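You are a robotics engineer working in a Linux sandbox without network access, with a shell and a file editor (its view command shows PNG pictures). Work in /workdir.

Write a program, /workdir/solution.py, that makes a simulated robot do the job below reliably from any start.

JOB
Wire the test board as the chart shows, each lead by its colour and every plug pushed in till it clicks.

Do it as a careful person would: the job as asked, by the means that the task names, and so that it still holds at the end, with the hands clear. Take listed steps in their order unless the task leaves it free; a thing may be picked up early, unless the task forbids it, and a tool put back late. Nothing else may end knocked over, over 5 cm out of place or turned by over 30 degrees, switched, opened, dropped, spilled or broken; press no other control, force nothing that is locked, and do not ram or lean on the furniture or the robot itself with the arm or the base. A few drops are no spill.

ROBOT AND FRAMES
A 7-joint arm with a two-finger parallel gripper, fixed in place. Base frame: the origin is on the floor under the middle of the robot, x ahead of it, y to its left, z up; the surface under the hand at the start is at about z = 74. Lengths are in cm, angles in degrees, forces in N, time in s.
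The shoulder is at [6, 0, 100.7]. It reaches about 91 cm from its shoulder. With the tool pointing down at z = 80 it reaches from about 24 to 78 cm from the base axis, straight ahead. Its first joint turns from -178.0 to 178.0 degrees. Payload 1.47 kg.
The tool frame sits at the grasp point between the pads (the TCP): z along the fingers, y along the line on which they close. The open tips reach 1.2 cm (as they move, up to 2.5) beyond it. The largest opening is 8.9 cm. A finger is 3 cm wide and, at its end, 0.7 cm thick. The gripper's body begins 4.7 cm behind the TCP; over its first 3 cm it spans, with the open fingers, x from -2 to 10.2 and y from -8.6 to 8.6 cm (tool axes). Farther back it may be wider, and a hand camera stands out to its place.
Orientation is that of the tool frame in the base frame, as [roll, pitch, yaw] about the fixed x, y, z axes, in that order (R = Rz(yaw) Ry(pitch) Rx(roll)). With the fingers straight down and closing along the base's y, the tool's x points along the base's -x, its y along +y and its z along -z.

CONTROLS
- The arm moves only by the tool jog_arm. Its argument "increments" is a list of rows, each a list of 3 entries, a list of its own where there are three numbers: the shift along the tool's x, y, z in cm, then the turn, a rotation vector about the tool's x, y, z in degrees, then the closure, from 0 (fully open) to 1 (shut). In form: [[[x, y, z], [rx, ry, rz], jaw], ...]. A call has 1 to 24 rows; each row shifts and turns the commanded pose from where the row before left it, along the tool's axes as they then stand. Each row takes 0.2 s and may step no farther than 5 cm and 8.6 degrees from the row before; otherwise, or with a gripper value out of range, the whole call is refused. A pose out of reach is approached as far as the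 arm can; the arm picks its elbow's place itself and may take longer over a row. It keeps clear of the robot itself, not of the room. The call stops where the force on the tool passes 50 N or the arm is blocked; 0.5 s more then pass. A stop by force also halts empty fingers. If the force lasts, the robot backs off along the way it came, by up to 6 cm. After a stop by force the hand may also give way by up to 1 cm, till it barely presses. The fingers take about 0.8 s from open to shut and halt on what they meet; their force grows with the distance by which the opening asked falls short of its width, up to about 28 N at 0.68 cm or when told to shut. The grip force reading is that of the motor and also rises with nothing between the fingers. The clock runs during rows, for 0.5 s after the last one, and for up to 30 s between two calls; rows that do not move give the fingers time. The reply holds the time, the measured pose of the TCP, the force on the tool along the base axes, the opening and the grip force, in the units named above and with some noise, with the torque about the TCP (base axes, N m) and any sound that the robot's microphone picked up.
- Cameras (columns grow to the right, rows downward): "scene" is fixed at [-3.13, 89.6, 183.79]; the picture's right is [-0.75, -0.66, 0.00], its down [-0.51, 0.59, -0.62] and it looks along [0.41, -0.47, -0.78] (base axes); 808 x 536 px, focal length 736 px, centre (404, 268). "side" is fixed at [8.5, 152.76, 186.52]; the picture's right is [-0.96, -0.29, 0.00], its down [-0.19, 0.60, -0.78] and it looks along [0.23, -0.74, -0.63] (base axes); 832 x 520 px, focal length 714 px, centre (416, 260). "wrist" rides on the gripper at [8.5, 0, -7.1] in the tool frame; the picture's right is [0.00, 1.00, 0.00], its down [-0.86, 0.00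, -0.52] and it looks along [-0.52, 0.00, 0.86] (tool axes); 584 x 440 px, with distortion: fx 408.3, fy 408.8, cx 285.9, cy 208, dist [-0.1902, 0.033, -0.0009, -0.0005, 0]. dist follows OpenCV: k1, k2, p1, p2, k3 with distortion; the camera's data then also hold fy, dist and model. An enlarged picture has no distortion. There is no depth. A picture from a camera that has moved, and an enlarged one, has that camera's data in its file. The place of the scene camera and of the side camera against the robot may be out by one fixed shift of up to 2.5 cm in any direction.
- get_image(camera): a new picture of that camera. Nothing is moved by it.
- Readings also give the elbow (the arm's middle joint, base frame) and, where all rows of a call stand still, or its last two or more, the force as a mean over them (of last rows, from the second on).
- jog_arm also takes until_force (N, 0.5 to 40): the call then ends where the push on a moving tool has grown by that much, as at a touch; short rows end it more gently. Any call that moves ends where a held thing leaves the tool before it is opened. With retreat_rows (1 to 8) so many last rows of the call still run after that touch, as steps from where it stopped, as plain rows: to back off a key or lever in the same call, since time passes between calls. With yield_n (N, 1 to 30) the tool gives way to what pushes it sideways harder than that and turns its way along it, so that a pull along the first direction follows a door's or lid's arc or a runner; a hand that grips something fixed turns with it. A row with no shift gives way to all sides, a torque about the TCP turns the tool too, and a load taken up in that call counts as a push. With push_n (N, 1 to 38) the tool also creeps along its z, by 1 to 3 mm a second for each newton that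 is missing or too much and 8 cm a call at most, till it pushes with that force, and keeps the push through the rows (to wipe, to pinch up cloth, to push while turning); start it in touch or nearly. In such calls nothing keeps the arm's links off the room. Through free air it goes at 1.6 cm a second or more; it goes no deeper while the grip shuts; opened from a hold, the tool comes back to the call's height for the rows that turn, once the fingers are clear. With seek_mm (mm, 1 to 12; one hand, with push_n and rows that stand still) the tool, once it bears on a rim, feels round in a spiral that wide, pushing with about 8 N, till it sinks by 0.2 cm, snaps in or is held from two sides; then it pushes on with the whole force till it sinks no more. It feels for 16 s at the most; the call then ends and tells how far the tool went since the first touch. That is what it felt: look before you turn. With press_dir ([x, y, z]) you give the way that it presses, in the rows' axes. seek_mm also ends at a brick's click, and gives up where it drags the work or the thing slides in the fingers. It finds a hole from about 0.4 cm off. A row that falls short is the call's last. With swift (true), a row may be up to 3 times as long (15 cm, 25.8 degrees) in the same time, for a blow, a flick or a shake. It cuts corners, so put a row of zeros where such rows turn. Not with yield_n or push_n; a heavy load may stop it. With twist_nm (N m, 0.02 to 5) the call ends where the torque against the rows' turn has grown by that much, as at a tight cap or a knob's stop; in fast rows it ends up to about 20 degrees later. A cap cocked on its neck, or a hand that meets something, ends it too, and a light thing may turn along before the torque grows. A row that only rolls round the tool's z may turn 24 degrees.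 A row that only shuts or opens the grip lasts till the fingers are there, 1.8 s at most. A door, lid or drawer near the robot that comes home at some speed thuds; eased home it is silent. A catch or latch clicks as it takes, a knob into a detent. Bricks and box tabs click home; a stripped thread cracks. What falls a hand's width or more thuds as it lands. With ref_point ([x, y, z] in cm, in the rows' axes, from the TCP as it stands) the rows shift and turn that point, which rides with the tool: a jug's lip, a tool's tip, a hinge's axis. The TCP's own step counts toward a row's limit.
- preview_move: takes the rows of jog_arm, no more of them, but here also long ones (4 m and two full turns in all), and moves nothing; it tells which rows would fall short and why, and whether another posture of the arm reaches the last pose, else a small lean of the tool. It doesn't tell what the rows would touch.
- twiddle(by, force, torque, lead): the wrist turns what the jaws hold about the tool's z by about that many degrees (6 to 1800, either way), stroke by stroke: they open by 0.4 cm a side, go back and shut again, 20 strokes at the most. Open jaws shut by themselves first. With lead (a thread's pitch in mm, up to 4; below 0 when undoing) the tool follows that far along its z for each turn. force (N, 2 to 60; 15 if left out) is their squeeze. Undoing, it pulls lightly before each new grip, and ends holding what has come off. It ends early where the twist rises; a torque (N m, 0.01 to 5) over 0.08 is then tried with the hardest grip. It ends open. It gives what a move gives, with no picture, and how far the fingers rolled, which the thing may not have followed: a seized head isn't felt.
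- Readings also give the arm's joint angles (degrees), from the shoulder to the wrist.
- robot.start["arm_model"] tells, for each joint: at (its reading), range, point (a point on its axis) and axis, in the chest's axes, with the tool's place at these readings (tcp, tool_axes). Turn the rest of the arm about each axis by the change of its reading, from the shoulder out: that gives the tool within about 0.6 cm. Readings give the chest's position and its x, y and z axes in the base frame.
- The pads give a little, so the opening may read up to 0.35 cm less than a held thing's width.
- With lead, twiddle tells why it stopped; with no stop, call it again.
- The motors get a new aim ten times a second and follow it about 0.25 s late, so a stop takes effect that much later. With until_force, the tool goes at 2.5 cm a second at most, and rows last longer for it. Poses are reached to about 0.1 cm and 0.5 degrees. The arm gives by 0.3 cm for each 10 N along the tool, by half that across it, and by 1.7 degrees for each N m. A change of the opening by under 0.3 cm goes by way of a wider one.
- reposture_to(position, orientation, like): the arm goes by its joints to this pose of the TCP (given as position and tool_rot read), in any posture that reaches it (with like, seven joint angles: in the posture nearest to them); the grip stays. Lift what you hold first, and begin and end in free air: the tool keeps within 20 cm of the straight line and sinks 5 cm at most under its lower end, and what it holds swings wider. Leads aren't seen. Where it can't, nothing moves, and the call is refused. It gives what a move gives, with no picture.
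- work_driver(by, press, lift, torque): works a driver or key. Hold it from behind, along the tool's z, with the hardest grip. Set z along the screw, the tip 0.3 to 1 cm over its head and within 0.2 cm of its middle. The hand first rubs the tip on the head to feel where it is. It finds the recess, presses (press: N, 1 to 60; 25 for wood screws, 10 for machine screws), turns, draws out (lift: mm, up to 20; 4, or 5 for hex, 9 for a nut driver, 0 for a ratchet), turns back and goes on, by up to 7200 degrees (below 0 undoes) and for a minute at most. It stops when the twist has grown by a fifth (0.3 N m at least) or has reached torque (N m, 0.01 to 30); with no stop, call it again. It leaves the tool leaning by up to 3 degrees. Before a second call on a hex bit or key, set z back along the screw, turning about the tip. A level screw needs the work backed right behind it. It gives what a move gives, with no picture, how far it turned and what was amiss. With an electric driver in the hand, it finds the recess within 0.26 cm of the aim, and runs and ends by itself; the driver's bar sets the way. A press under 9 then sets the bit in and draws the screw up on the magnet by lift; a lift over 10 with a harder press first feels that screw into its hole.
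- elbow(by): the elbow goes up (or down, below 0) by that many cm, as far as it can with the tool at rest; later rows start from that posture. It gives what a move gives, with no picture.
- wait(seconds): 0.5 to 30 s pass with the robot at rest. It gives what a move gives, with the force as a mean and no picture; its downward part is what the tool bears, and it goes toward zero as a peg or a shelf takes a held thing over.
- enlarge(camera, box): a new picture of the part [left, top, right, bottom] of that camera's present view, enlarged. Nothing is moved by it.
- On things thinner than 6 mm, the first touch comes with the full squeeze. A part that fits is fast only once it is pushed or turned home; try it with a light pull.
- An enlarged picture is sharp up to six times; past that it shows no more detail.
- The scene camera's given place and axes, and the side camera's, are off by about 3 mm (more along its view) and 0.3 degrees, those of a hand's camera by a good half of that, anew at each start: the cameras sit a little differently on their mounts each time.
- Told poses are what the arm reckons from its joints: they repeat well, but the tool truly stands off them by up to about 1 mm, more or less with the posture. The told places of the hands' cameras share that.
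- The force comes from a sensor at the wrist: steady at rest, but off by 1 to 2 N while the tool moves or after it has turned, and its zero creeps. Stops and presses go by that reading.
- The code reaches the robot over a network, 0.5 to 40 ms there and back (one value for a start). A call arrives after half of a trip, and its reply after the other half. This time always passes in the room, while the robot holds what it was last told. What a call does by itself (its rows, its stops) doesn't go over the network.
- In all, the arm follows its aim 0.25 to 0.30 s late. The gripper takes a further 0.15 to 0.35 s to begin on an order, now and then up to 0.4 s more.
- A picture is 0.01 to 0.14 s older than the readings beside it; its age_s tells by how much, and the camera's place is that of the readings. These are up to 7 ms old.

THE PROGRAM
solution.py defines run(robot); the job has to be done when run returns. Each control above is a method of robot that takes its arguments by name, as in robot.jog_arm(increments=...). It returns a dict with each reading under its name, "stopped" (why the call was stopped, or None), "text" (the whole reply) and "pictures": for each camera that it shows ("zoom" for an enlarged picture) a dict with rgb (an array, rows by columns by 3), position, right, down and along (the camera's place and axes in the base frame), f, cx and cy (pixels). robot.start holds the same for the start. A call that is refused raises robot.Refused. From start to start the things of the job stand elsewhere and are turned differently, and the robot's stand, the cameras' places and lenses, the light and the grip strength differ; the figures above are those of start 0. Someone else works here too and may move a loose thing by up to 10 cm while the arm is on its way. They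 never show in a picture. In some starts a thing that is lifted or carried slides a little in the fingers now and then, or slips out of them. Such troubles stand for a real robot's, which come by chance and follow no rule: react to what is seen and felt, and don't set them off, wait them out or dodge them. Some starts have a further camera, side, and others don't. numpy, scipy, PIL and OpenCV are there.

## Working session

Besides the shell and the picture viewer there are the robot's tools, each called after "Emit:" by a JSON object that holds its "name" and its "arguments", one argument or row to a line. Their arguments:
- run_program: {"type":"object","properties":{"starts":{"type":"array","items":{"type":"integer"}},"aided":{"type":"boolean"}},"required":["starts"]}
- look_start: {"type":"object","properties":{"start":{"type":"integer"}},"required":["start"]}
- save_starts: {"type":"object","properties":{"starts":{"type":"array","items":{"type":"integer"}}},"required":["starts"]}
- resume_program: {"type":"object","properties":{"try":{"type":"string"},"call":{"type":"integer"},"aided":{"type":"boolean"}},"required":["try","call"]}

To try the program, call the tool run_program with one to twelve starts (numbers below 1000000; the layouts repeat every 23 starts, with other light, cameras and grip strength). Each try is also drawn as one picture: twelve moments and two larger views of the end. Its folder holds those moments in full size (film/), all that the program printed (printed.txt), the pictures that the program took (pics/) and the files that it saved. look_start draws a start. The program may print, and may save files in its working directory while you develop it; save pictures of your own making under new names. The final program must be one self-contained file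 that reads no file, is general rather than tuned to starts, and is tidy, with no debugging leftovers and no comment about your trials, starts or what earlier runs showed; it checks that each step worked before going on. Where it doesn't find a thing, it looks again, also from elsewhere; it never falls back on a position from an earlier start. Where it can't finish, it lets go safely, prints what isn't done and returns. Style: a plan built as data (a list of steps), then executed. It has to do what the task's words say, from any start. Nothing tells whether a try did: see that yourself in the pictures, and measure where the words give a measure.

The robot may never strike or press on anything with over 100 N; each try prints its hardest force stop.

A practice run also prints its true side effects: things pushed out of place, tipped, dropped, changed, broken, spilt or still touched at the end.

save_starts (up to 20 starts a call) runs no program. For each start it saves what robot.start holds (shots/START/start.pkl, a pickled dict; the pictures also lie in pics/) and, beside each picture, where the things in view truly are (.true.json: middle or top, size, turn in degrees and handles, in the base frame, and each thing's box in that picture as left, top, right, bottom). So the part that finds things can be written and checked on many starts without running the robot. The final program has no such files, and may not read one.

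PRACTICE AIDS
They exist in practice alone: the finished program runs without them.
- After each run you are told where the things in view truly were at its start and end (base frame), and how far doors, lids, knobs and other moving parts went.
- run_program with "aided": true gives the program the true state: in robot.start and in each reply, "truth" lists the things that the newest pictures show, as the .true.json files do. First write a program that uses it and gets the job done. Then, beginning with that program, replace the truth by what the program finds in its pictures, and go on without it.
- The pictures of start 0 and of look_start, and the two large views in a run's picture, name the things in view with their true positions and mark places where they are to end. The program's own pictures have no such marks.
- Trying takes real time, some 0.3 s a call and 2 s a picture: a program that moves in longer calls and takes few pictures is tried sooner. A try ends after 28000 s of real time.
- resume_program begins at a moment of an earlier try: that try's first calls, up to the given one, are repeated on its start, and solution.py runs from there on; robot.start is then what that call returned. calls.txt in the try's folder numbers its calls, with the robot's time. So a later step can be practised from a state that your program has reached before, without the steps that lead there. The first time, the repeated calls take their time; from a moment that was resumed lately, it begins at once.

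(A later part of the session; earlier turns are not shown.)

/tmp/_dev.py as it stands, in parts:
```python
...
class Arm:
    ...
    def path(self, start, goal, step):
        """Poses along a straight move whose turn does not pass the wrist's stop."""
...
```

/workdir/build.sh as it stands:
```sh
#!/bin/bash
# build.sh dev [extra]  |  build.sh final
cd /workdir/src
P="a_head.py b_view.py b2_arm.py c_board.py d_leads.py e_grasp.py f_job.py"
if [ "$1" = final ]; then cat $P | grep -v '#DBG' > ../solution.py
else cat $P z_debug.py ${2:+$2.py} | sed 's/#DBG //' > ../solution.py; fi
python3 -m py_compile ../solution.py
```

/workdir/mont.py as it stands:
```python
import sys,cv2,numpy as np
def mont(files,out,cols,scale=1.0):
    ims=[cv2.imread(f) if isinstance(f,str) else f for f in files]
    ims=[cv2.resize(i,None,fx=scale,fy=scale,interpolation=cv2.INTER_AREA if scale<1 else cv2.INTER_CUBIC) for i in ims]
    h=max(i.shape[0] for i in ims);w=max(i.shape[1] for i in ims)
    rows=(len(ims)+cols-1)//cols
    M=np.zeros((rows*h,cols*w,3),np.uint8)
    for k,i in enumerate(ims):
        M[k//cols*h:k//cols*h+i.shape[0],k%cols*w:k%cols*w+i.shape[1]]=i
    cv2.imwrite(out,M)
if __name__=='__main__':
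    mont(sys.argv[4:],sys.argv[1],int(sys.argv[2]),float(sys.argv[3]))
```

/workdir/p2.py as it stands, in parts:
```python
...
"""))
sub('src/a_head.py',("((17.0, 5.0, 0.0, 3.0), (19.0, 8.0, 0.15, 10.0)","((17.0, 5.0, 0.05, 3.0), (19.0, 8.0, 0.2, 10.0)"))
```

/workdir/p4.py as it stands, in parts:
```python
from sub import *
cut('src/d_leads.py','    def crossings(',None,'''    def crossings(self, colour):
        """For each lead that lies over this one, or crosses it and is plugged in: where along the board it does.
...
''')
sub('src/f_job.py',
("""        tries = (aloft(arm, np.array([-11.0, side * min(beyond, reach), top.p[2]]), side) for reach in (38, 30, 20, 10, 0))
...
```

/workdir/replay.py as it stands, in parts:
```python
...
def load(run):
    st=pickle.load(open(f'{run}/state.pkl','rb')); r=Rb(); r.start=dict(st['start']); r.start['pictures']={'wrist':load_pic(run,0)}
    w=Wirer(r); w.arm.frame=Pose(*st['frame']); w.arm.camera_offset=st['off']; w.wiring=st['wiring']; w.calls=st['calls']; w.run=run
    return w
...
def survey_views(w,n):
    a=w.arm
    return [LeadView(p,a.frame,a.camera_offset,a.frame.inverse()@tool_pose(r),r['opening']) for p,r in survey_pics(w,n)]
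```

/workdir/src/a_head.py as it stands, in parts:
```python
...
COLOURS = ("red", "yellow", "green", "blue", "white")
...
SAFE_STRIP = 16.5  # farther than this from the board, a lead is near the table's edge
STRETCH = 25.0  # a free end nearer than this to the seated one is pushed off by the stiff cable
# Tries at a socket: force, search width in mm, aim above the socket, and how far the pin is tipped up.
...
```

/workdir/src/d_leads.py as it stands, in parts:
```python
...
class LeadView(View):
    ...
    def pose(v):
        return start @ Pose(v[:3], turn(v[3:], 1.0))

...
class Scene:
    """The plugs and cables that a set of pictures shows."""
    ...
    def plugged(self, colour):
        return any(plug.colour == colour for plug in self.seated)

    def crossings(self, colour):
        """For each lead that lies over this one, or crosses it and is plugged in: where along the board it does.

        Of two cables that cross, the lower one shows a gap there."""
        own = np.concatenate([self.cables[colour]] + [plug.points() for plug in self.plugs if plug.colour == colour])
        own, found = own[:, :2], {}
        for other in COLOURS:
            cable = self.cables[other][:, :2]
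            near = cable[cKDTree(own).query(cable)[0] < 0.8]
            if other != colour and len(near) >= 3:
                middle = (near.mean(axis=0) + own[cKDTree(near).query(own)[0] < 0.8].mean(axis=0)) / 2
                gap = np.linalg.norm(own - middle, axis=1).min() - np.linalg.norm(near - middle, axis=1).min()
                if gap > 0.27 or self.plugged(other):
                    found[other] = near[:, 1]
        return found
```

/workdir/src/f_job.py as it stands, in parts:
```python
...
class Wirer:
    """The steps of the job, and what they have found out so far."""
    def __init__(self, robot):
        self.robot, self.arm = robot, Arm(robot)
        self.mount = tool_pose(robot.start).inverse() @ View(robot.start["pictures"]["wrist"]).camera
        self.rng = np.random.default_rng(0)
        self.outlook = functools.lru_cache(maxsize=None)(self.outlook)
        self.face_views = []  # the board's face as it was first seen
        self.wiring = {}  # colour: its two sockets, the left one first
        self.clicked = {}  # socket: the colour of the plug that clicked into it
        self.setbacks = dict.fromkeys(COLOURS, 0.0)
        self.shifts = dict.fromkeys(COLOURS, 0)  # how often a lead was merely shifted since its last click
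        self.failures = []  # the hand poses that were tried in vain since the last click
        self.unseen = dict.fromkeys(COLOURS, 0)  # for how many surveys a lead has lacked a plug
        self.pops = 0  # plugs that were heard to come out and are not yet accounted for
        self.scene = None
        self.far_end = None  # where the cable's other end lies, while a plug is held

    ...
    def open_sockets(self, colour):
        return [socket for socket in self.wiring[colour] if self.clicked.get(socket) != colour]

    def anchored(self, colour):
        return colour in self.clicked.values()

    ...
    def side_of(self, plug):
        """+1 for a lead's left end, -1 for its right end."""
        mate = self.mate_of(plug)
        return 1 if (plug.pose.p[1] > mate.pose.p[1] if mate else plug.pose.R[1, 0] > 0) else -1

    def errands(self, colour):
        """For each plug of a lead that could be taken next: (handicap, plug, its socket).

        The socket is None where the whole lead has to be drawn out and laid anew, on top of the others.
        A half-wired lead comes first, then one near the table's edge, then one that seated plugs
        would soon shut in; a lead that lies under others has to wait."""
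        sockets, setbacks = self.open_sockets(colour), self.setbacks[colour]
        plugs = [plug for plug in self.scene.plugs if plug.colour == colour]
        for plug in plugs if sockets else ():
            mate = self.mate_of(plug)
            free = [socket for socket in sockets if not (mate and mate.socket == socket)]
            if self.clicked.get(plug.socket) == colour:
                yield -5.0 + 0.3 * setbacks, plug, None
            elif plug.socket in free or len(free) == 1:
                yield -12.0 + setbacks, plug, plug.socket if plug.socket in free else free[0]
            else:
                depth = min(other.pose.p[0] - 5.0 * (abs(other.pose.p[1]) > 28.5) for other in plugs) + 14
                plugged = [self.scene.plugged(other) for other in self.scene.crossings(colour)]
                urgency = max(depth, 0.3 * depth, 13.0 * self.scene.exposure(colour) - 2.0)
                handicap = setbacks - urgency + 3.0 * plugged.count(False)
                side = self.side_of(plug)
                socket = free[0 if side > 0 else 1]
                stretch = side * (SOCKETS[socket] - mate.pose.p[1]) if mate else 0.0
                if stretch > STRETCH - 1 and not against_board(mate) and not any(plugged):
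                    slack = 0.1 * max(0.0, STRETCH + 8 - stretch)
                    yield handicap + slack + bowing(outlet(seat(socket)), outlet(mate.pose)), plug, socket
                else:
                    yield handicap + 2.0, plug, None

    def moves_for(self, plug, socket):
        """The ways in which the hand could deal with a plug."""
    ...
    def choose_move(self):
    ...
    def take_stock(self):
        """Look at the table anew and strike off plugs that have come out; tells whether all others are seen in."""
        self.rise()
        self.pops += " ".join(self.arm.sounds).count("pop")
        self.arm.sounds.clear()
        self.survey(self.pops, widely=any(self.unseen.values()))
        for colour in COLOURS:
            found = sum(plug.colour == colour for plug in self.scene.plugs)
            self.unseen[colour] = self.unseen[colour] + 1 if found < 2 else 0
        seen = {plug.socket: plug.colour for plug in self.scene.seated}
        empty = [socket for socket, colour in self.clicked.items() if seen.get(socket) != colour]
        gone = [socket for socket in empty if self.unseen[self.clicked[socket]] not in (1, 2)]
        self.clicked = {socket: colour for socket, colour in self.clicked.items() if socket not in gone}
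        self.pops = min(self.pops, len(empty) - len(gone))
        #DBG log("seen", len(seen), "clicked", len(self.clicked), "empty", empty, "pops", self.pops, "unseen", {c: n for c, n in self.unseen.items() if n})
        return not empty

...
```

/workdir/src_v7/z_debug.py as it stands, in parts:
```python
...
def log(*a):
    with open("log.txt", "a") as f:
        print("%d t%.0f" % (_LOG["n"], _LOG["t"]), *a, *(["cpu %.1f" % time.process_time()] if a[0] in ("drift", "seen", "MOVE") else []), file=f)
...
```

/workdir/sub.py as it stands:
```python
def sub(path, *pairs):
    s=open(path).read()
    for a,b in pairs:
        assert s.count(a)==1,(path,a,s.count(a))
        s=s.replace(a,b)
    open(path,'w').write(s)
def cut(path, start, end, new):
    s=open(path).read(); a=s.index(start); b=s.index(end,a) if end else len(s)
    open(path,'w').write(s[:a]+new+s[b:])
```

Emit:
{"name": "run_program", "arguments": {
  "starts": [1073,1188,1257,1372,1395,1441,1027,1096,1119,1004,1050,1142],
  "aided": true
}}

```text
start 1073: the program crashed; ended at 186 s after 71 calls; force stops 0; side effects: none; picture: runs/028_start1073/film.png
truly, at the start (base frame, cm): yellow lead middle [52.4, 5.8, 74.6]; yellow plug middle [65.7, 21.2, 74.9], turned -47.0 degrees; yellow plug middle [38.5, -9.2, 74.7], turned 137.0 degrees; white lead middle [58.8, 12.6, 74.4]; white plug middle [73.0, 27.4, 74.7], turned 151.0 degrees; white plug middle [44.8, -2.2, 75.3], turned -17.0 degrees; red lead middle [56.8, 1.0, 74.5]; red plug middle [75.2, 8.7, 75.0], turned 109.0 degrees; red plug middle [43.0, -13.2, 74.7], turned -32.0 degrees; green lead middle [63.1, 5.7, 74.3]; green plug middle [76.3, 21.3, 74.7], turned -123.0 degrees; green plug middle [50.3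, -10.3, 74.7], turned -156.0 degrees; blue lead middle [62.8, -1.2, 74.3]; blue plug middle [77.8, 12.8, 74.7], turned 43.0 degrees; blue plug middle [47.9, -15.2, 74.7], turned -20.0 degrees
truly, at the end (base frame, cm): yellow lead middle [72.2, 23.0, 74.8]; yellow plug middle [64.2, 24.2, 74.7], turned -51.0 degrees; yellow plug middle [62.8, 10.4, 74.7], turned -167.0 degrees; white lead middle [48.2, -0.7, 75.3]; white plug middle [49.8, -17.7, 78.1], turned 152.0 degrees; white plug middle [61.3, 11.8, 74.7], turned 96.0 degrees; red lead middle [56.8, 1.0, 74.5]; red plug middle [75.2, 8.7, 75.0], turned 109.0 degrees; red plug middle [42.9, -13.1, 74.7], turned -32.0 degrees; green lead middle [63.1, 5.7, 74.3]; green plug middle [76.3, 21.3, 74.7], turned 14.0 degrees; green plug middle [50.3, -10.3, 74.7], turned 152.0 degrees; blue lead middle [62.8, -1.2, 74.3]; blue plug middle [77.8, 12.8, 74.7], turned 43.0 degrees; blue plug middle [47.9, -15.2, 74.7], turned -20.0 degrees; pan buffer middle [96.3, 34.5, 75.5], turned 135.0 degrees
experiment over

start 1188: the program crashed; ended at 171 s after 78 calls; force stops 0; side effects: tb yellow lead a on the floor; tb yellow lead b on the floor; picture: runs/028_start1188/film.png
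truly, at the start (base frame, cm): yellow lead middle [52.4, 5.8, 74.6]; yellow plug middle [65.7, 21.2, 74.9], turned -47.0 degrees; yellow plug middle [38.5, -9.2, 74.7], turned 137.0 degrees; white lead middle [58.8, 12.6, 74.4]; white plug middle [73.0, 27.4, 74.7], turned 151.0 degrees; white plug middle [44.8, -2.2, 75.3], turned -17.0 degrees; red lead middle [56.8, 1.0, 74.5]; red plug middle [75.2, 8.7, 75.0], turned 109.0 degrees; red plug middle [43.0, -13.2, 74.7], turned -32.0 degrees; green lead middle [63.1, 5.7, 74.3]; green plug middle [76.3, 21.3, 74.7], turned -123.0 degrees; green plug middle [50.3, -10.3, 74.7], turned -156.0 degrees; blue lead middle [62.8, -1.2, 74.3]; blue plug middle [77.8, 12.8, 74.7], turned 43.0 degrees; blue plug middle [47.9, -15.2, 74.7], turned -20.0 degrees; cool pack middle [36.6, -34.4, 74.8], turned -135.0 degrees
truly, at the end (base frame, cm): yellow lead middle [43.4, 12.4, 0.4]; yellow plug middle [55.5, 3.3, 0.7], turned 85.0 degrees; yellow plug middle [44.8, 30.5, 0.7], turned -23.0 degrees; white lead middle [39.6, -3.1, 72.1]; white plug middle [49.8, -17.8, 78.0], turned -64.0 degrees; white plug middle [35.1, 4.2, 56.7], turned 133.0 degrees; red lead middle [57.1, 0.6, 74.5]; red plug middle [75.5, 8.6, 75.0], turned 110.0 degrees; red plug middle [43.0, -13.2, 74.7], turned -33.0 degrees; green lead middle [63.1, 5.7, 74.3]; green plug middle [76.3, 21.3, 74.7], turned -127.0 degrees; green plug middle [50.3, -10.2, 74.7], turned -162.0 degrees; blue lead middle [62.8, -1.2, 74.3]; blue plug middle [77.8, 12.8, 74.7], turned 47.0 degrees; blue plug middle [47.9, -15.2, 74.7], turned 27.0 degrees; cool pack middle [36.6, -34.4, 74.8], turned -135.0 degrees
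experiment over

start 1257: the program crashed; ended at 159 s after 71 calls; force stops 0; side effects: none; picture: runs/028_start1257/film.png
truly, at the start (base frame, cm): yellow lead middle [52.4, 5.8, 74.6]; yellow plug middle [65.7, 21.2, 74.9], turned -47.0 degrees; yellow plug middle [38.5, -9.2, 74.7], turned 137.0 degrees; white lead middle [58.8, 12.6, 74.4]; white plug middle [73.0, 27.4, 74.7], turned 151.0 degrees; white plug middle [44.8, -2.2, 75.3], turned -17.0 degrees; red lead middle [56.8, 1.0, 74.5]; red plug middle [75.2, 8.7, 75.0], turned 109.0 degrees; red plug middle [43.0, -13.2, 74.7], turned -32.0 degrees; green lead middle [63.1, 5.7, 74.3]; green plug middle [76.3, 21.3, 74.7], turned -123.0 degrees; green plug middle [50.3, -10.3, 74.7], turned -156.0 degrees; blue lead middle [62.8, -1.2, 74.3]; blue plug middle [77.8, 12.8, 74.7], turned 43.0 degrees; blue plug middle [47.9, -15.2, 74.7], turned -20.0 degrees
truly, at the end (base frame, cm): yellow lead middle [73.9, 19.0, 74.4]; yellow plug middle [64.5, 22.2, 74.7], turned -76.0 degrees; yellow plug middle [63.1, 9.2, 74.7], turned -165.0 degrees; white lead middle [47.2, -1.2, 75.2]; white plug middle [49.8, -17.8, 78.0], turned -150.0 degrees; white plug middle [60.3, 10.0, 74.7], turned 92.0 degrees; red lead middle [56.8, 1.0, 74.5]; red plug middle [75.2, 8.7, 75.0], turned 109.0 degrees; red plug middle [43.0, -13.2, 74.7], turned -34.0 degrees; green lead middle [63.1, 5.7, 74.3]; green plug middle [76.3, 21.3, 74.7], turned -49.0 degrees; green plug middle [50.3, -10.3, 74.7], turned -139.0 degrees; blue lead middle [62.8, -1.2, 74.3]; blue plug middle [77.8, 12.8, 74.7], turned 43.0 degrees; blue plug middle [47.9, -15.2, 74.7], turned -20.0 degrees; pan buffer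 middle [96.3, 34.5, 75.5], turned 135.0 degrees
experiment over

start 1372: the program crashed; ended at 156 s after 64 calls; force stops 0; side effects: none; picture: runs/028_start1372/film.png
truly, at the start (base frame, cm): yellow lead middle [52.4, 5.8, 74.6]; yellow plug middle [65.7, 21.2, 74.9], turned -47.0 degrees; yellow plug middle [38.5, -9.2, 74.7], turned 137.0 degrees; white lead middle [58.8, 12.6, 74.4]; white plug middle [73.0, 27.4, 74.7], turned 151.0 degrees; white plug middle [44.8, -2.2, 75.3], turned -17.0 degrees; red lead middle [56.8, 1.0, 74.5]; red plug middle [75.2, 8.7, 75.0], turned 109.0 degrees; red plug middle [43.0, -13.2, 74.7], turned -32.0 degrees; green lead middle [63.1, 5.7, 74.3]; green plug middle [76.3, 21.3, 74.7], turned -123.0 degrees; green plug middle [50.3, -10.3, 74.7], turned -156.0 degrees; blue lead middle [62.8, -1.2, 74.3]; blue plug middle [77.8, 12.8, 74.7], turned 43.0 degrees; blue plug middle [47.9, -15.2, 74.7], turned -20.0 degrees; test board middle [70.7, -5.6, 81.5], turned -137.0 degrees
truly, at the end (base frame, cm): yellow lead middle [38.7, -2.6, 76.1]; yellow plug middle [35.9, -14.6, 74.7], turned 65.0 degrees; yellow plug middle [45.2, -10.3, 75.6], turned 19.0 degrees; white lead middle [48.6, -2.5, 75.4]; white plug middle [37.6, -15.9, 74.9], turned 93.0 degrees; white plug middle [65.8, -2.6, 77.9], turned 106.0 degrees; red lead middle [56.8, 0.9, 74.5]; red plug middle [75.2, 8.7, 75.0], turned 109.0 degrees; red plug middle [42.7, -13.0, 74.7], turned 56.0 degrees; green lead middle [63.0, 5.7, 74.3]; green plug middle [76.3, 21.3, 74.7], turned -113.0 degrees; green plug middle [50.2, -10.2, 74.7], turned 37.0 degrees; blue lead middle [62.8, -1.2, 74.3]; blue plug middle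 [77.8, 12.8, 74.7], turned 44.0 degrees; blue plug middle [47.9, -15.2, 74.7], turned -56.0 degrees; pan buffer middle [96.3, 34.5, 75.5], turned 135.0 degrees
experiment over

start 1395: the program crashed; ended at 151 s after 65 calls; force stops 0; side effects: none; picture: runs/028_start1395/film.png
truly, at the start (base frame, cm): yellow lead middle [52.4, 5.8, 74.6]; yellow plug middle [65.7, 21.2, 74.9], turned -47.0 degrees; yellow plug middle [38.5, -9.2, 74.7], turned 137.0 degrees; white lead middle [58.8, 12.6, 74.4]; white plug middle [73.0, 27.4, 74.7], turned 151.0 degrees; white plug middle [44.8, -2.2, 75.3], turned -17.0 degrees; red lead middle [56.8, 1.0, 74.5]; red plug middle [75.2, 8.7, 75.0], turned 109.0 degrees; red plug middle [43.0, -13.2, 74.7], turned -32.0 degrees; green lead middle [63.1, 5.7, 74.3]; green plug middle [76.3, 21.3, 74.7], turned -123.0 degrees; green plug middle [50.3, -10.3, 74.7], turned -156.0 degrees; blue lead middle [62.8, -1.2, 74.3]; blue plug middle [77.8, 12.8, 74.7], turned 43.0 degrees; blue plug middle [47.9, -15.2, 74.7], turned -20.0 degrees
truly, at the end (base frame, cm): yellow lead middle [61.8, 12.0, 76.3]; yellow plug middle [59.4, 1.1, 75.4], turned 148.0 degrees; yellow plug middle [61.2, 3.1, 75.4], turned -111.0 degrees; white lead middle [45.5, -2.2, 74.9]; white plug middle [58.1, 6.1, 75.1], turned -82.0 degrees; white plug middle [49.8, -17.7, 77.9], turned 138.0 degrees; red lead middle [56.8, 1.0, 74.5]; red plug middle [75.2, 8.7, 75.0], turned 112.0 degrees; red plug middle [43.0, -13.2, 74.7], turned -34.0 degrees; green lead middle [63.0, 5.7, 74.3]; green plug middle [76.3, 21.3, 74.7], turned -112.0 degrees; green plug middle [50.3, -10.2, 74.7], turned -158.0 degrees; blue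 lead middle [62.8, -1.2, 74.3]; blue plug middle [77.8, 12.8, 74.7], turned 50.0 degrees; blue plug middle [47.9, -15.2, 74.7], turned -61.0 degrees; pan buffer middle [96.3, 34.5, 75.5], turned 135.0 degrees
experiment over

start 1441: the program crashed; ended at 144 s after 63 calls; force stops 0; side effects: none; picture: runs/028_start1441/film.png
truly, at the start (base frame, cm): yellow lead middle [52.4, 5.8, 74.6]; yellow plug middle [65.7, 21.2, 74.9], turned -47.0 degrees; yellow plug middle [38.5, -9.2, 74.7], turned 137.0 degrees; white lead middle [58.8, 12.6, 74.4]; white plug middle [73.0, 27.4, 74.7], turned 151.0 degrees; white plug middle [44.8, -2.2, 75.3], turned -17.0 degrees; red lead middle [56.8, 1.0, 74.5]; red plug middle [75.2, 8.7, 75.0], turned 109.0 degrees; red plug middle [43.0, -13.2, 74.7], turned -32.0 degrees; green lead middle [63.1, 5.7, 74.3]; green plug middle [76.3, 21.3, 74.7], turned -123.0 degrees; green plug middle [50.3, -10.3, 74.7], turned -156.0 degrees; blue lead middle [62.8, -1.2, 74.3]; blue plug middle [77.8, 12.8, 74.7], turned 43.0 degrees; blue plug middle [47.9, -15.2, 74.7], turned -20.0 degrees
truly, at the end (base frame, cm): yellow lead middle [53.5, 11.0, 74.5]; yellow plug middle [56.6, 3.7, 74.9], turned 71.0 degrees; yellow plug middle [63.7, 2.9, 75.0], turned 29.0 degrees; white lead middle [46.1, -1.8, 75.0]; white plug middle [55.8, 1.3, 75.1], turned -147.0 degrees; white plug middle [49.8, -17.7, 77.9], turned 117.0 degrees; red lead middle [57.1, 0.6, 74.5]; red plug middle [75.3, 8.6, 75.0], turned 112.0 degrees; red plug middle [42.7, -13.3, 74.7], turned -38.0 degrees; green lead middle [63.1, 5.7, 74.3]; green plug middle [76.3, 21.3, 74.7], turned -74.0 degrees; green plug middle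 [50.3, -10.3, 74.7], turned -172.0 degrees; blue lead middle [62.8, -1.2, 74.3]; blue plug middle [77.8, 12.8, 74.7], turned 46.0 degrees; blue plug middle [47.9, -15.2, 74.7], turned -80.0 degrees; pan buffer middle [96.3, 34.5, 75.5], turned 135.0 degrees
experiment over

start 1027: the program crashed; ended at 150 s after 63 calls; force stops 0; side effects: none; picture: runs/028_start1027/film.png
truly, at the start (base frame, cm): yellow lead middle [52.4, 5.8, 74.6]; yellow plug middle [65.7, 21.2, 74.9], turned -47.0 degrees; yellow plug middle [38.5, -9.2, 74.7], turned 137.0 degrees; white lead middle [58.8, 12.6, 74.4]; white plug middle [73.0, 27.4, 74.7], turned 151.0 degrees; white plug middle [44.8, -2.2, 75.3], turned -17.0 degrees; red lead middle [56.8, 1.0, 74.5]; red plug middle [75.2, 8.7, 75.0], turned 109.0 degrees; red plug middle [43.0, -13.2, 74.7], turned -32.0 degrees; green lead middle [63.1, 5.7, 74.3]; green plug middle [76.3, 21.3, 74.7], turned -123.0 degrees; green plug middle [50.3, -10.3, 74.7], turned -156.0 degrees; blue lead middle [62.8, -1.2, 74.3]; blue plug middle [77.8, 12.8, 74.7], turned 43.0 degrees; blue plug middle [47.9, -15.2, 74.7], turned -20.0 degrees
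truly, at the end (base frame, cm): yellow lead middle [59.1, 6.9, 75.8]; yellow plug middle [75.7, 6.7, 78.0], turned -170.0 degrees; yellow plug middle [47.8, -7.2, 75.0], turned -101.0 degrees; white lead middle [66.4, 14.8, 74.3]; white plug middle [76.5, 32.1, 74.7], turned -130.0 degrees; white plug middle [50.8, 2.6, 74.7], turned 96.0 degrees; red lead middle [56.8, 1.0, 74.5]; red plug middle [75.2, 8.7, 75.0], turned 108.0 degrees; red plug middle [43.0, -13.2, 74.7], turned -32.0 degrees; green lead middle [63.1, 5.7, 74.3]; green plug middle [76.3, 21.3, 74.7], turned 11.0 degrees; green plug middle [50.3, -10.3, 74.7], turned 135.0 degrees; blue lead middle [62.8, -1.2, 74.3]; blue plug middle [77.8, 12.8, 74.7], turned 43.0 degrees; blue plug middle [47.9, -15.2, 74.7], turned -20.0 degrees; cool pack middle [36.6, -34.4, 74.8], turned -135.0 degrees
experiment over

start 1096: the program crashed; ended at 151 s after 67 calls; force stops 0; side effects: none; picture: runs/028_start1096/film.png
truly, at the start (base frame, cm): yellow lead middle [52.4, 5.8, 74.6]; yellow plug middle [65.7, 21.2, 74.9], turned -47.0 degrees; yellow plug middle [38.5, -9.2, 74.7], turned 137.0 degrees; white lead middle [58.8, 12.6, 74.4]; white plug middle [73.0, 27.4, 74.7], turned 151.0 degrees; white plug middle [44.8, -2.2, 75.3], turned -17.0 degrees; red lead middle [56.8, 1.0, 74.5]; red plug middle [75.2, 8.7, 75.0], turned 109.0 degrees; red plug middle [43.0, -13.2, 74.7], turned -32.0 degrees; green lead middle [63.1, 5.7, 74.3]; green plug middle [76.3, 21.3, 74.7], turned -123.0 degrees; green plug middle [50.3, -10.3, 74.7], turned -156.0 degrees; blue lead middle [62.8, -1.2, 74.3]; blue plug middle [77.8, 12.8, 74.7], turned 43.0 degrees; blue plug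 middle [47.9, -15.2, 74.7], turned -20.0 degrees; cool pack middle [36.6, -34.4, 74.8], turned -135.0 degrees
truly, at the end (base frame, cm): yellow lead middle [58.7, 7.4, 75.8]; yellow plug middle [75.7, 6.7, 78.0], turned -159.0 degrees; yellow plug middle [47.0, -5.9, 75.4], turned -174.0 degrees; white lead middle [63.7, 17.4, 74.3]; white plug middle [77.3, 32.7, 74.7], turned 52.0 degrees; white plug middle [49.9, 2.3, 74.7], turned -51.0 degrees; red lead middle [56.8, 1.0, 74.5]; red plug middle [75.2, 8.7, 75.0], turned 108.0 degrees; red plug middle [43.0, -13.2, 74.7], turned -26.0 degrees; green lead middle [63.1, 5.7, 74.3]; green plug middle [76.3, 21.3, 74.7], turned -123.0 degrees; green plug middle [50.3, -10.3, 74.7], turned -156.0 degrees; blue lead middle [62.8, -1.2, 74.3]; blue plug middle [77.8, 12.8, 74.7], turned 43.0 degrees; blue plug middle [47.9, -15.2, 74.7], turned -20.0 degrees; cool pack middle [36.6, -34.4, 74.8], turned -135.0 degrees
experiment over

start 1119: the program crashed; ended at 157 s after 63 calls; force stops 0; side effects: none; picture: runs/028_start1119/film.png
truly, at the start (base frame, cm): yellow lead middle [52.4, 5.8, 74.6]; yellow plug middle [65.7, 21.2, 74.9], turned -47.0 degrees; yellow plug middle [38.5, -9.2, 74.7], turned 137.0 degrees; white lead middle [58.8, 12.6, 74.4]; white plug middle [73.0, 27.4, 74.7], turned 151.0 degrees; white plug middle [44.8, -2.2, 75.3], turned -17.0 degrees; red lead middle [56.8, 1.0, 74.5]; red plug middle [75.2, 8.7, 75.0], turned 109.0 degrees; red plug middle [43.0, -13.2, 74.7], turned -32.0 degrees; green lead middle [63.1, 5.7, 74.3]; green plug middle [76.3, 21.3, 74.7], turned -123.0 degrees; green plug middle [50.3, -10.3, 74.7], turned -156.0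 degrees; blue lead middle [62.8, -1.2, 74.3]; blue plug middle [77.8, 12.8, 74.7], turned 43.0 degrees; blue plug middle [47.9, -15.2, 74.7], turned -20.0 degrees; cool pack middle [36.6, -34.4, 74.8], turned -135.0 degrees
truly, at the end (base frame, cm): yellow lead middle [58.2, 7.1, 75.3]; yellow plug middle [75.7, 6.7, 78.0], turned -152.0 degrees; yellow plug middle [42.5, -4.4, 74.7], turned 126.0 degrees; white lead middle [63.8, 17.6, 74.3]; white plug middle [77.4, 32.9, 74.7], turned -133.0 degrees; white plug middle [50.2, 2.3, 74.7], turned -9.0 degrees; red lead middle [56.8, 1.0, 74.5]; red plug middle [75.2, 8.7, 75.0], turned 108.0 degrees; red plug middle [43.0, -13.2, 74.7], turned -36.0 degrees; green lead middle [63.1, 5.7, 74.3]; green plug middle [76.3, 21.3, 74.7], turned -121.0 degrees; green plug middle [50.3, -10.3, 74.7], turned -160.0 degrees; blue lead middle [62.8, -1.2, 74.3]; blue plug middle [77.8, 12.8, 74.7], turned 43.0 degrees; blue plug middle [47.9, -15.2, 74.7], turned -20.0 degrees; cool pack middle [36.6, -34.4, 74.8], turned -135.0 degrees
experiment over

start 1004: the program crashed; ended at 150 s after 61 calls; force stops 0; side effects: none; picture: runs/028_start1004/film.png
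truly, at the start (base frame, cm): yellow lead middle [52.4, 5.8, 74.6]; yellow plug middle [65.7, 21.2, 74.9], turned -47.0 degrees; yellow plug middle [38.5, -9.2, 74.7], turned 137.0 degrees; white lead middle [58.8, 12.6, 74.4]; white plug middle [73.0, 27.4, 74.7], turned 151.0 degrees; white plug middle [44.8, -2.2, 75.3], turned -17.0 degrees; red lead middle [56.8, 1.0, 74.5]; red plug middle [75.2, 8.7, 75.0], turned 109.0 degrees; red plug middle [43.0, -13.2, 74.7], turned -32.0 degrees; green lead middle [63.1, 5.7, 74.3]; green plug middle [76.3, 21.3, 74.7], turned -123.0 degrees; green plug middle [50.3, -10.3, 74.7], turned -156.0 degrees; blue lead middle [62.8, -1.2, 74.3]; blue plug middle [77.8, 12.8, 74.7], turned 43.0 degrees; blue plug middle [47.9, -15.2, 74.7], turned -20.0 degrees
truly, at the end (base frame, cm): yellow lead middle [59.2, 3.7, 75.3]; yellow plug middle [44.2, -9.5, 75.1], turned -37.0 degrees; yellow plug middle [75.7, 6.6, 78.0], turned 64.0 degrees; white lead middle [41.4, -4.3, 76.7]; white plug middle [45.2, -1.9, 74.8], turned 137.0 degrees; white plug middle [53.3, -9.7, 75.3], turned 41.0 degrees; red lead middle [56.8, 1.0, 74.5]; red plug middle [75.2, 8.7, 75.0], turned 109.0 degrees; red plug middle [43.0, -13.2, 74.7], turned -31.0 degrees; green lead middle [63.0, 5.7, 74.3]; green plug middle [76.3, 21.3, 74.7], turned -122.0 degrees; green plug middle [50.2, -10.2, 74.7], turned 64.0 degrees; blue lead middle [62.8, -1.2, 74.3]; blue plug middle [77.8, 12.8, 74.7], turned 44.0 degrees; blue plug middle [47.9, -15.2, 74.7], turned 45.0 degrees; cool pack middle [36.6, -34.4, 74.8], turned -135.0 degrees
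experiment over

start 1050: the program crashed; ended at 144 s after 61 calls; force stops 0; side effects: none; picture: runs/028_start1050/film.png
truly, at the start (base frame, cm): yellow lead middle [52.4, 5.8, 74.6]; yellow plug middle [65.7, 21.2, 74.9], turned -47.0 degrees; yellow plug middle [38.5, -9.2, 74.7], turned 137.0 degrees; white lead middle [58.8, 12.6, 74.4]; white plug middle [73.0, 27.4, 74.7], turned 151.0 degrees; white plug middle [44.8, -2.2, 75.3], turned -17.0 degrees; red lead middle [56.8, 1.0, 74.5]; red plug middle [75.2, 8.7, 75.0], turned 109.0 degrees; red plug middle [43.0, -13.2, 74.7], turned -32.0 degrees; green lead middle [63.1, 5.7, 74.3]; green plug middle [76.3, 21.3, 74.7], turned -123.0 degrees; green plug middle [50.3, -10.3, 74.7], turned -156.0 degrees; blue lead middle [62.8, -1.2, 74.3]; blue plug middle [77.8, 12.8, 74.7], turned 43.0 degrees; blue plug middle [47.9, -15.2, 74.7], turned -20.0 degrees; test board middle [70.7, -5.6, 81.5], turned -137.0 degrees
truly, at the end (base frame, cm): yellow lead middle [61.6, 0.3, 75.9]; yellow plug middle [49.5, -15.5, 75.5], turned -12.0 degrees; yellow plug middle [75.7, 6.7, 78.0], turned 10.0 degrees; white lead middle [48.8, -13.6, 77.1]; white plug middle [46.1, -1.6, 74.7], turned -10.0 degrees; white plug middle [56.0, -5.5, 75.3], turned -18.0 degrees; red lead middle [57.0, 0.9, 74.4]; red plug middle [75.3, 9.2, 74.7], turned -169.0 degrees; red plug middle [43.0, -13.2, 74.7], turned 90.0 degrees; green lead middle [63.0, 5.7, 74.3]; green plug middle [76.3, 21.3, 74.7], turned 111.0 degrees; green plug middle [50.3, -10.2, 74.7], turned 165.0 degrees; blue lead middle [64.0, 2.5, 74.3]; blue plug middle [80.1, 14.9, 74.7], turned -178.0 degrees; blue plug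 middle [51.7, -13.0, 74.7], turned -163.0 degrees; cool pack middle [36.6, -34.4, 74.8], turned -135.0 degrees
experiment over

start 1142: the program crashed; ended at 148 s after 62 calls; force stops 0; side effects: none; picture: runs/028_start1142/film.png
truly, at the start (base frame, cm): yellow lead middle [52.4, 5.8, 74.6]; yellow plug middle [65.7, 21.2, 74.9], turned -47.0 degrees; yellow plug middle [38.5, -9.2, 74.7], turned 137.0 degrees; white lead middle [58.8, 12.6, 74.4]; white plug middle [73.0, 27.4, 74.7], turned 151.0 degrees; white plug middle [44.8, -2.2, 75.3], turned -17.0 degrees; red lead middle [56.8, 1.0, 74.5]; red plug middle [75.2, 8.7, 75.0], turned 109.0 degrees; red plug middle [43.0, -13.2, 74.7], turned -32.0 degrees; green lead middle [63.1, 5.7, 74.3]; green plug middle [76.3, 21.3, 74.7], turned -123.0 degrees; green plug middle [50.3, -10.3, 74.7], turned -156.0 degrees; blue lead middle [62.8, -1.2, 74.3]; blue plug middle [77.8, 12.8, 74.7], turned 43.0 degrees; blue plug middle [47.9, -15.2, 74.7], turned -20.0 degrees
truly, at the end (base frame, cm): yellow lead middle [59.5, 3.1, 75.6]; yellow plug middle [44.0, -9.5, 75.2], turned -44.0 degrees; yellow plug middle [75.7, 6.7, 78.0], turned 21.0 degrees; white lead middle [42.4, -4.4, 77.7]; white plug middle [44.6, -0.4, 74.7], turned -178.0 degrees; white plug middle [54.8, -6.3, 75.2], turned 56.0 degrees; red lead middle [56.8, 1.0, 74.5]; red plug middle [75.2, 8.6, 75.0], turned 108.0 degrees; red plug middle [43.1, -13.2, 74.7], turned -27.0 degrees; green lead middle [63.1, 5.7, 74.3]; green plug middle [76.3, 21.3, 74.7], turned -121.0 degrees; green plug middle [50.3, -10.2, 74.7], turned 55.0 degrees; blue lead middle [62.8, -1.2, 74.3]; blue plug middle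 [77.8, 12.8, 74.7], turned 45.0 degrees; blue plug middle [47.9, -15.2, 74.7], turned -110.0 degrees; cool pack middle [36.6, -34.4, 74.8], turned -135.0 degrees
experiment over
```

```bash
cd /workdir && F=""; for s in 1073 1188 1257 1372 1395 1441 1027 1096 1119 1004 1050 1142; do F="$F $(ls runs/028_start$s/scene_*.jpg | sort -t_ -k3 -n | tail -1)"; grep -E 'STRATEGY|MOVE|TROUBLE|SNAG' runs/028_start$s/log.txt | cut -c1-100; done; python3 mont.py v/m.jpg 3 0.55 $F
```

```text
22 t34 STRATEGY white 1
22 t34 MOVE white [-18.62  24.63   1.27] LAMP [-8.   9.4 46. ] cost 0.14 o 2.8 slide 0.0 tool [-17.9
23 t34 STRATEGY white 1
23 t34 MOVE white [-18.8   24.73   0.7 ] LAMP [-8.   9.4 46. ] cost 0.03 o 2.8 slide 0.0 tool [-18.5
31 t41 STRATEGY white 1
31 t41 MOVE white [-18.91  24.91   0.7 ] LAMP [-8.   9.4 46. ] cost 0.03 o 2.8 slide 0.0 tool [-18.7
24 t39 STRATEGY white -1
24 t39 MOVE white [-16.24 -16.38   1.24] D [ -8.  -31.5  46. ] cost 0.08 o 2.8 slide 0.0 tool [-16.3
24 t37 STRATEGY white -1
24 t37 MOVE white [-16.32 -16.45   0.7 ] LAMP [-8.   9.4 46. ] cost 0.04 o 2.8 slide 0.0 tool [-16.3
22 t37 STRATEGY white -1
22 t37 MOVE white [-16.29 -16.37   1.3 ] LAMP [-8.   9.4 46. ] cost 0.07 o 2.8 slide 0.0 tool [-16.3
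22 t32 STRATEGY yellow 1
22 t32 MOVE yellow [-18.99  14.82   0.7 ] A [-10.5 -18.   46. ] cost 0.29 o 2.8 slide 0.0 tool [-18.
25 t33 STRATEGY yellow 1
25 t33 MOVE yellow [-18.9   14.69   0.7 ] A [-10.5 -18.   46. ] cost 0.10 o 2.8 slide 0.0 tool [-18.
22 t31 STRATEGY yellow 1
22 t31 MOVE yellow [-18.98  14.66   0.7 ] A [-13. -21.  46.] cost 0.23 o 2.8 slide 0.0 tool [-18.82 
22 t34 STRATEGY yellow -1
22 t34 MOVE yellow [-15.61 -26.01   0.7 ] A [-13. -21.  46.] cost 0.03 o 2.8 slide 0.0 tool [-15.64 
22 t32 STRATEGY yellow -1
22 t32 MOVE yellow [-15.47 -26.     0.7 ] A [-10.5 -18.   46. ] cost 0.03 o 2.8 slide 0.0 tool [-15.
22 t37 STRATEGY yellow -1
22 t37 MOVE yellow [-15.51 -26.06   0.7 ] A [-13. -21.  46.] cost 0.03 o 2.8 slide 0.0 tool [-15.61 
```

View /workdir/v/m.jpg

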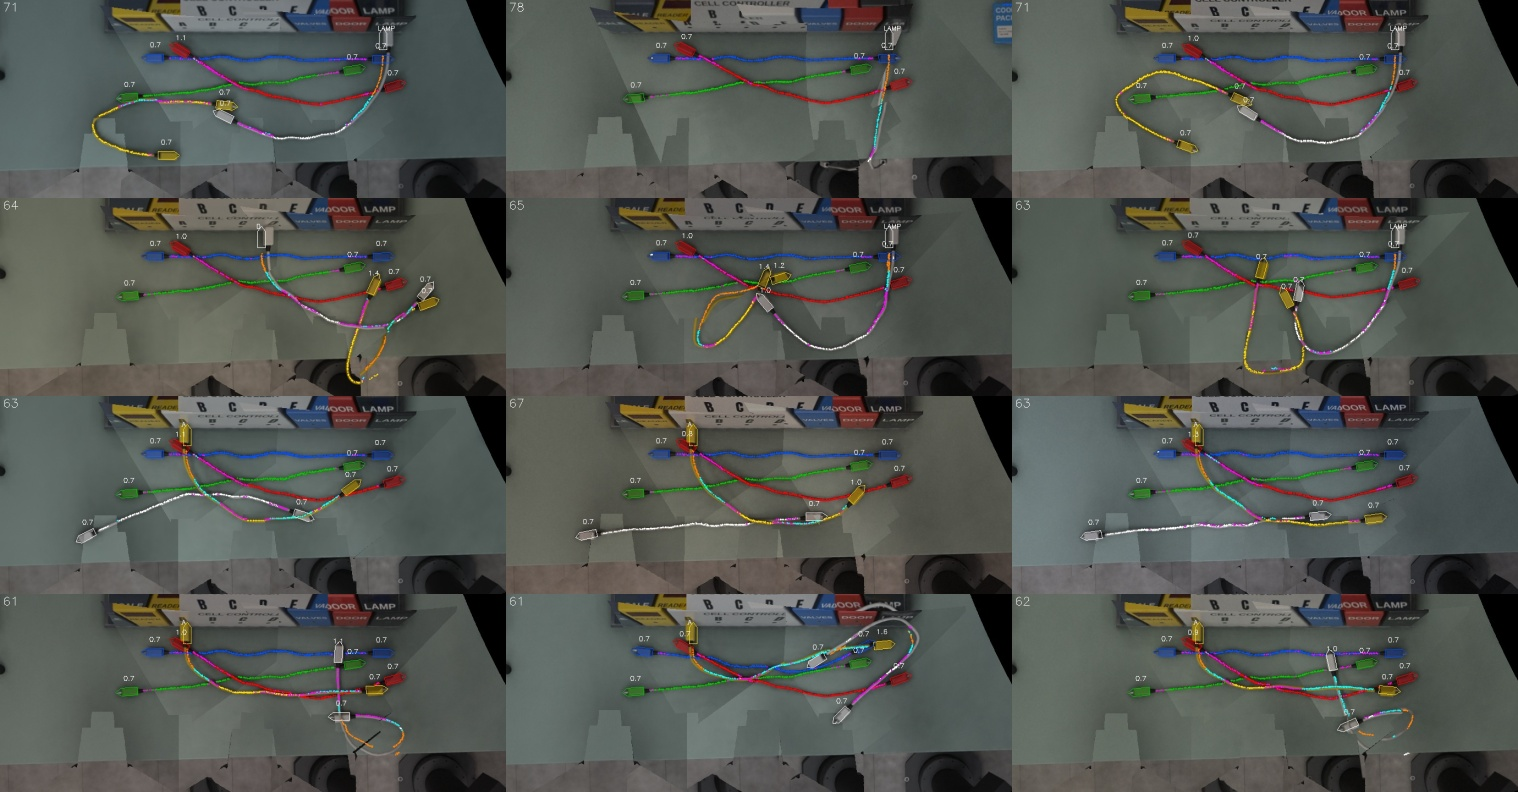

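```bash
cd /workdir && python3 - <<'E'
from sub import *
sub('src/d_leads.py',('''    def crossings(self, colour):''','''    def alongside(self, colour, other, gap):
        """Seen from above, the points of the other cable that come within this gap of the first."""
        cable = self.cables[other][:, :2]
        return cable[cKDTree(self.cables[colour][:, :2]).query(cable)[0] < gap]

    def twins(self):
        """For each loose lead that runs so far along another that they may be wound together: that other."""
        return {one: other for one, other in itertools.permutations(COLOURS, 2)
                if not self.plugged(one) and not self.plugged(other) and len(np.unique(np.round(
                    np.r_[self.alongside(one, other, 0.7), self.alongside(other, one, 0.7)][:, 1]))) > TWIST_LENGTH}

    def crossings(self, colour):'''))
sub('src/a_head.py',('''STRETCH = 25.0''','''TWIST_LENGTH = 13.0  # leads that touch over a longer stretch may be wound round each other
STRETCH = 25.0'''))
sub('src/f_job.py',
('''        self.scene = None
''','''        self.twins = {}  # colour: the lead that may be wound round this one
        self.scene = None
'''),
('''        A half-wired lead comes first, then one near the table's edge, then one that seated plugs
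        would soon shut in; a lead that lies under others has to wait."""
        sockets, setbacks = self.open_sockets(colour), self.setbacks[colour]
''','''        A half-wired lead comes first, then one near the table's edge, then one that seated plugs
        would soon shut in; a lead that lies under others has to wait. Of two that are wound together,
        one is made fast by one end, so that it can neither be dragged off nor lock the other as that is drawn out."""
        sockets, setbacks, twin = self.open_sockets(colour), self.setbacks[colour], self.twins.get(colour)
'''),
('''            else:
                depth =''','''            elif self.anchored(twin):
                yield -20.0 + 2.0 * setbacks, plug, None
            else:
                depth ='''),
('''yield handicap + 2.0, plug, None''','''yield handicap + (12.0 if twin else 2.0), plug, None'''),
('''        for colour in COLOURS:
            found =''','''        self.twins.update(self.scene.twins())
        for colour in COLOURS:
            found ='''))
E
cat > src/x_twist.py <<'E'


_choose = Wirer.choose_move
def choose_first(self):
    self.went = getattr(self, "went", 0) + 1
    k = int(abs(self.robot.start["pictures"]["scene"]["position"][0]) * 100 + 0.5) % 6
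    colour, side = [("white", -1), ("yellow", 1), ("yellow", -1)][k % 3]
    second = (1, -1)[k // 3]
    log("STRATEGY", colour, side, second, self.twins)
    if not self.open_sockets("white") and not self.open_sockets("yellow") or self.went > 7: raise SystemExit("experiment over")
    if self.went == 1:
        plug = next(p for p in self.scene.loose if p.colour == colour and self.side_of(p) == side)
        return next(self.moves_for(plug, self.wiring[colour][side < 0]))
    if self.went == 2 and self.anchored(colour):
        for plug in self.scene.loose:
            if plug.colour == self.twins[colour] and self.side_of(plug) == second:
                for move in self.moves_for(plug, None): return move
    return _choose(self)
Wirer.choose_move = choose_first
E
./build.sh dev x_twist; python3 - <<'E'
import pickle
for s in range(1004,1442,23):
    st=pickle.load(open(f'/workdir/shots/{s}/start.pkl','rb')); print(s,int(abs(st["pictures"]["scene"]["position"][0])*100+0.5)%6,end='; ')
E
cat > t30.py <<'E'
from replay import *
for run in sorted(glob.glob('runs/028*'))[:6]:
    w=load(run); n=min(int(os.path.basename(f)[6:9]) for f in glob.glob(run+'/scene_*.jpg'))
    S=Scene(survey_views(w,n),{},0); w.scene=S; w.twins=S.twins(); m=w.choose_move()
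    print(run,w.twins,len(np.unique(np.round(np.r_[S.alongside('white','yellow',.7),S.alongside('yellow','white',.7)][:,1]))),m.plug.colour,m.plug.pose.p,m.socket,m.landing)
E
python3 t30.py
```

```text
1004 5; 1027 2; 1050 1; 1073 2; 1096 4; 1119 0; 1142 1; 1165 1; 1188 0; 1211 0; 1234 0; 1257 0; 1280 5; 1303 4; 1326 4; 1349 4; 1372 5; 1395 1; 1418 4; 1441 1; runs/028_start1004 {'yellow': 'white', 'white': 'yellow'} 21 white [-16.35 -16.4    1.32] LAMP None
runs/028_start1027 {'yellow': 'white', 'white': 'yellow'} 22 white [-16.33 -16.4    1.34] LAMP None
runs/028_start1050 {'yellow': 'white', 'white': 'yellow'} 20 white [-16.27 -16.53   1.16] LAMP None
runs/028_start1073 {'yellow': 'white', 'white': 'yellow'} 24 white [-16.32 -16.45   1.42] LAMP None
runs/028_start1096 {'yellow': 'white', 'white': 'yellow'} 20 white [-16.28 -16.38   1.47] LAMP None
runs/028_start1119 {'yellow': 'white', 'white': 'yellow'} 21 white [-16.27 -16.47   1.46] LAMP None
```

```bash
cd /workdir && python3 - <<'E'
import numpy as np,pickle
from scipy.spatial import cKDTree
print(cKDTree(np.zeros((0,2))).query(np.ones((3,2)))[0], cKDTree(np.ones((3,2))).query(np.zeros((0,2)))[0])
for s in (1119,1188,1211,1234,1257):
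    st=pickle.load(open(f'/workdir/shots/{s}/start.pkl','rb')); print(s,int(abs(st["pictures"]["scene"]["position"][0])*100+0.5)//6%2,end='; ')
from sub import *
sub('src/x_twist.py',('''    colour, side = [''','''    if k == 0 and int(abs(self.robot.start["pictures"]["scene"]["position"][0]) * 100 + 0.5) // 6 % 2: k = 3
    colour, side = ['''))
E
./build.sh dev x_twist
```

```text
[inf inf inf] []
1119 1; 1188 0; 1211 1; 1234 1; 1257 0; 
```

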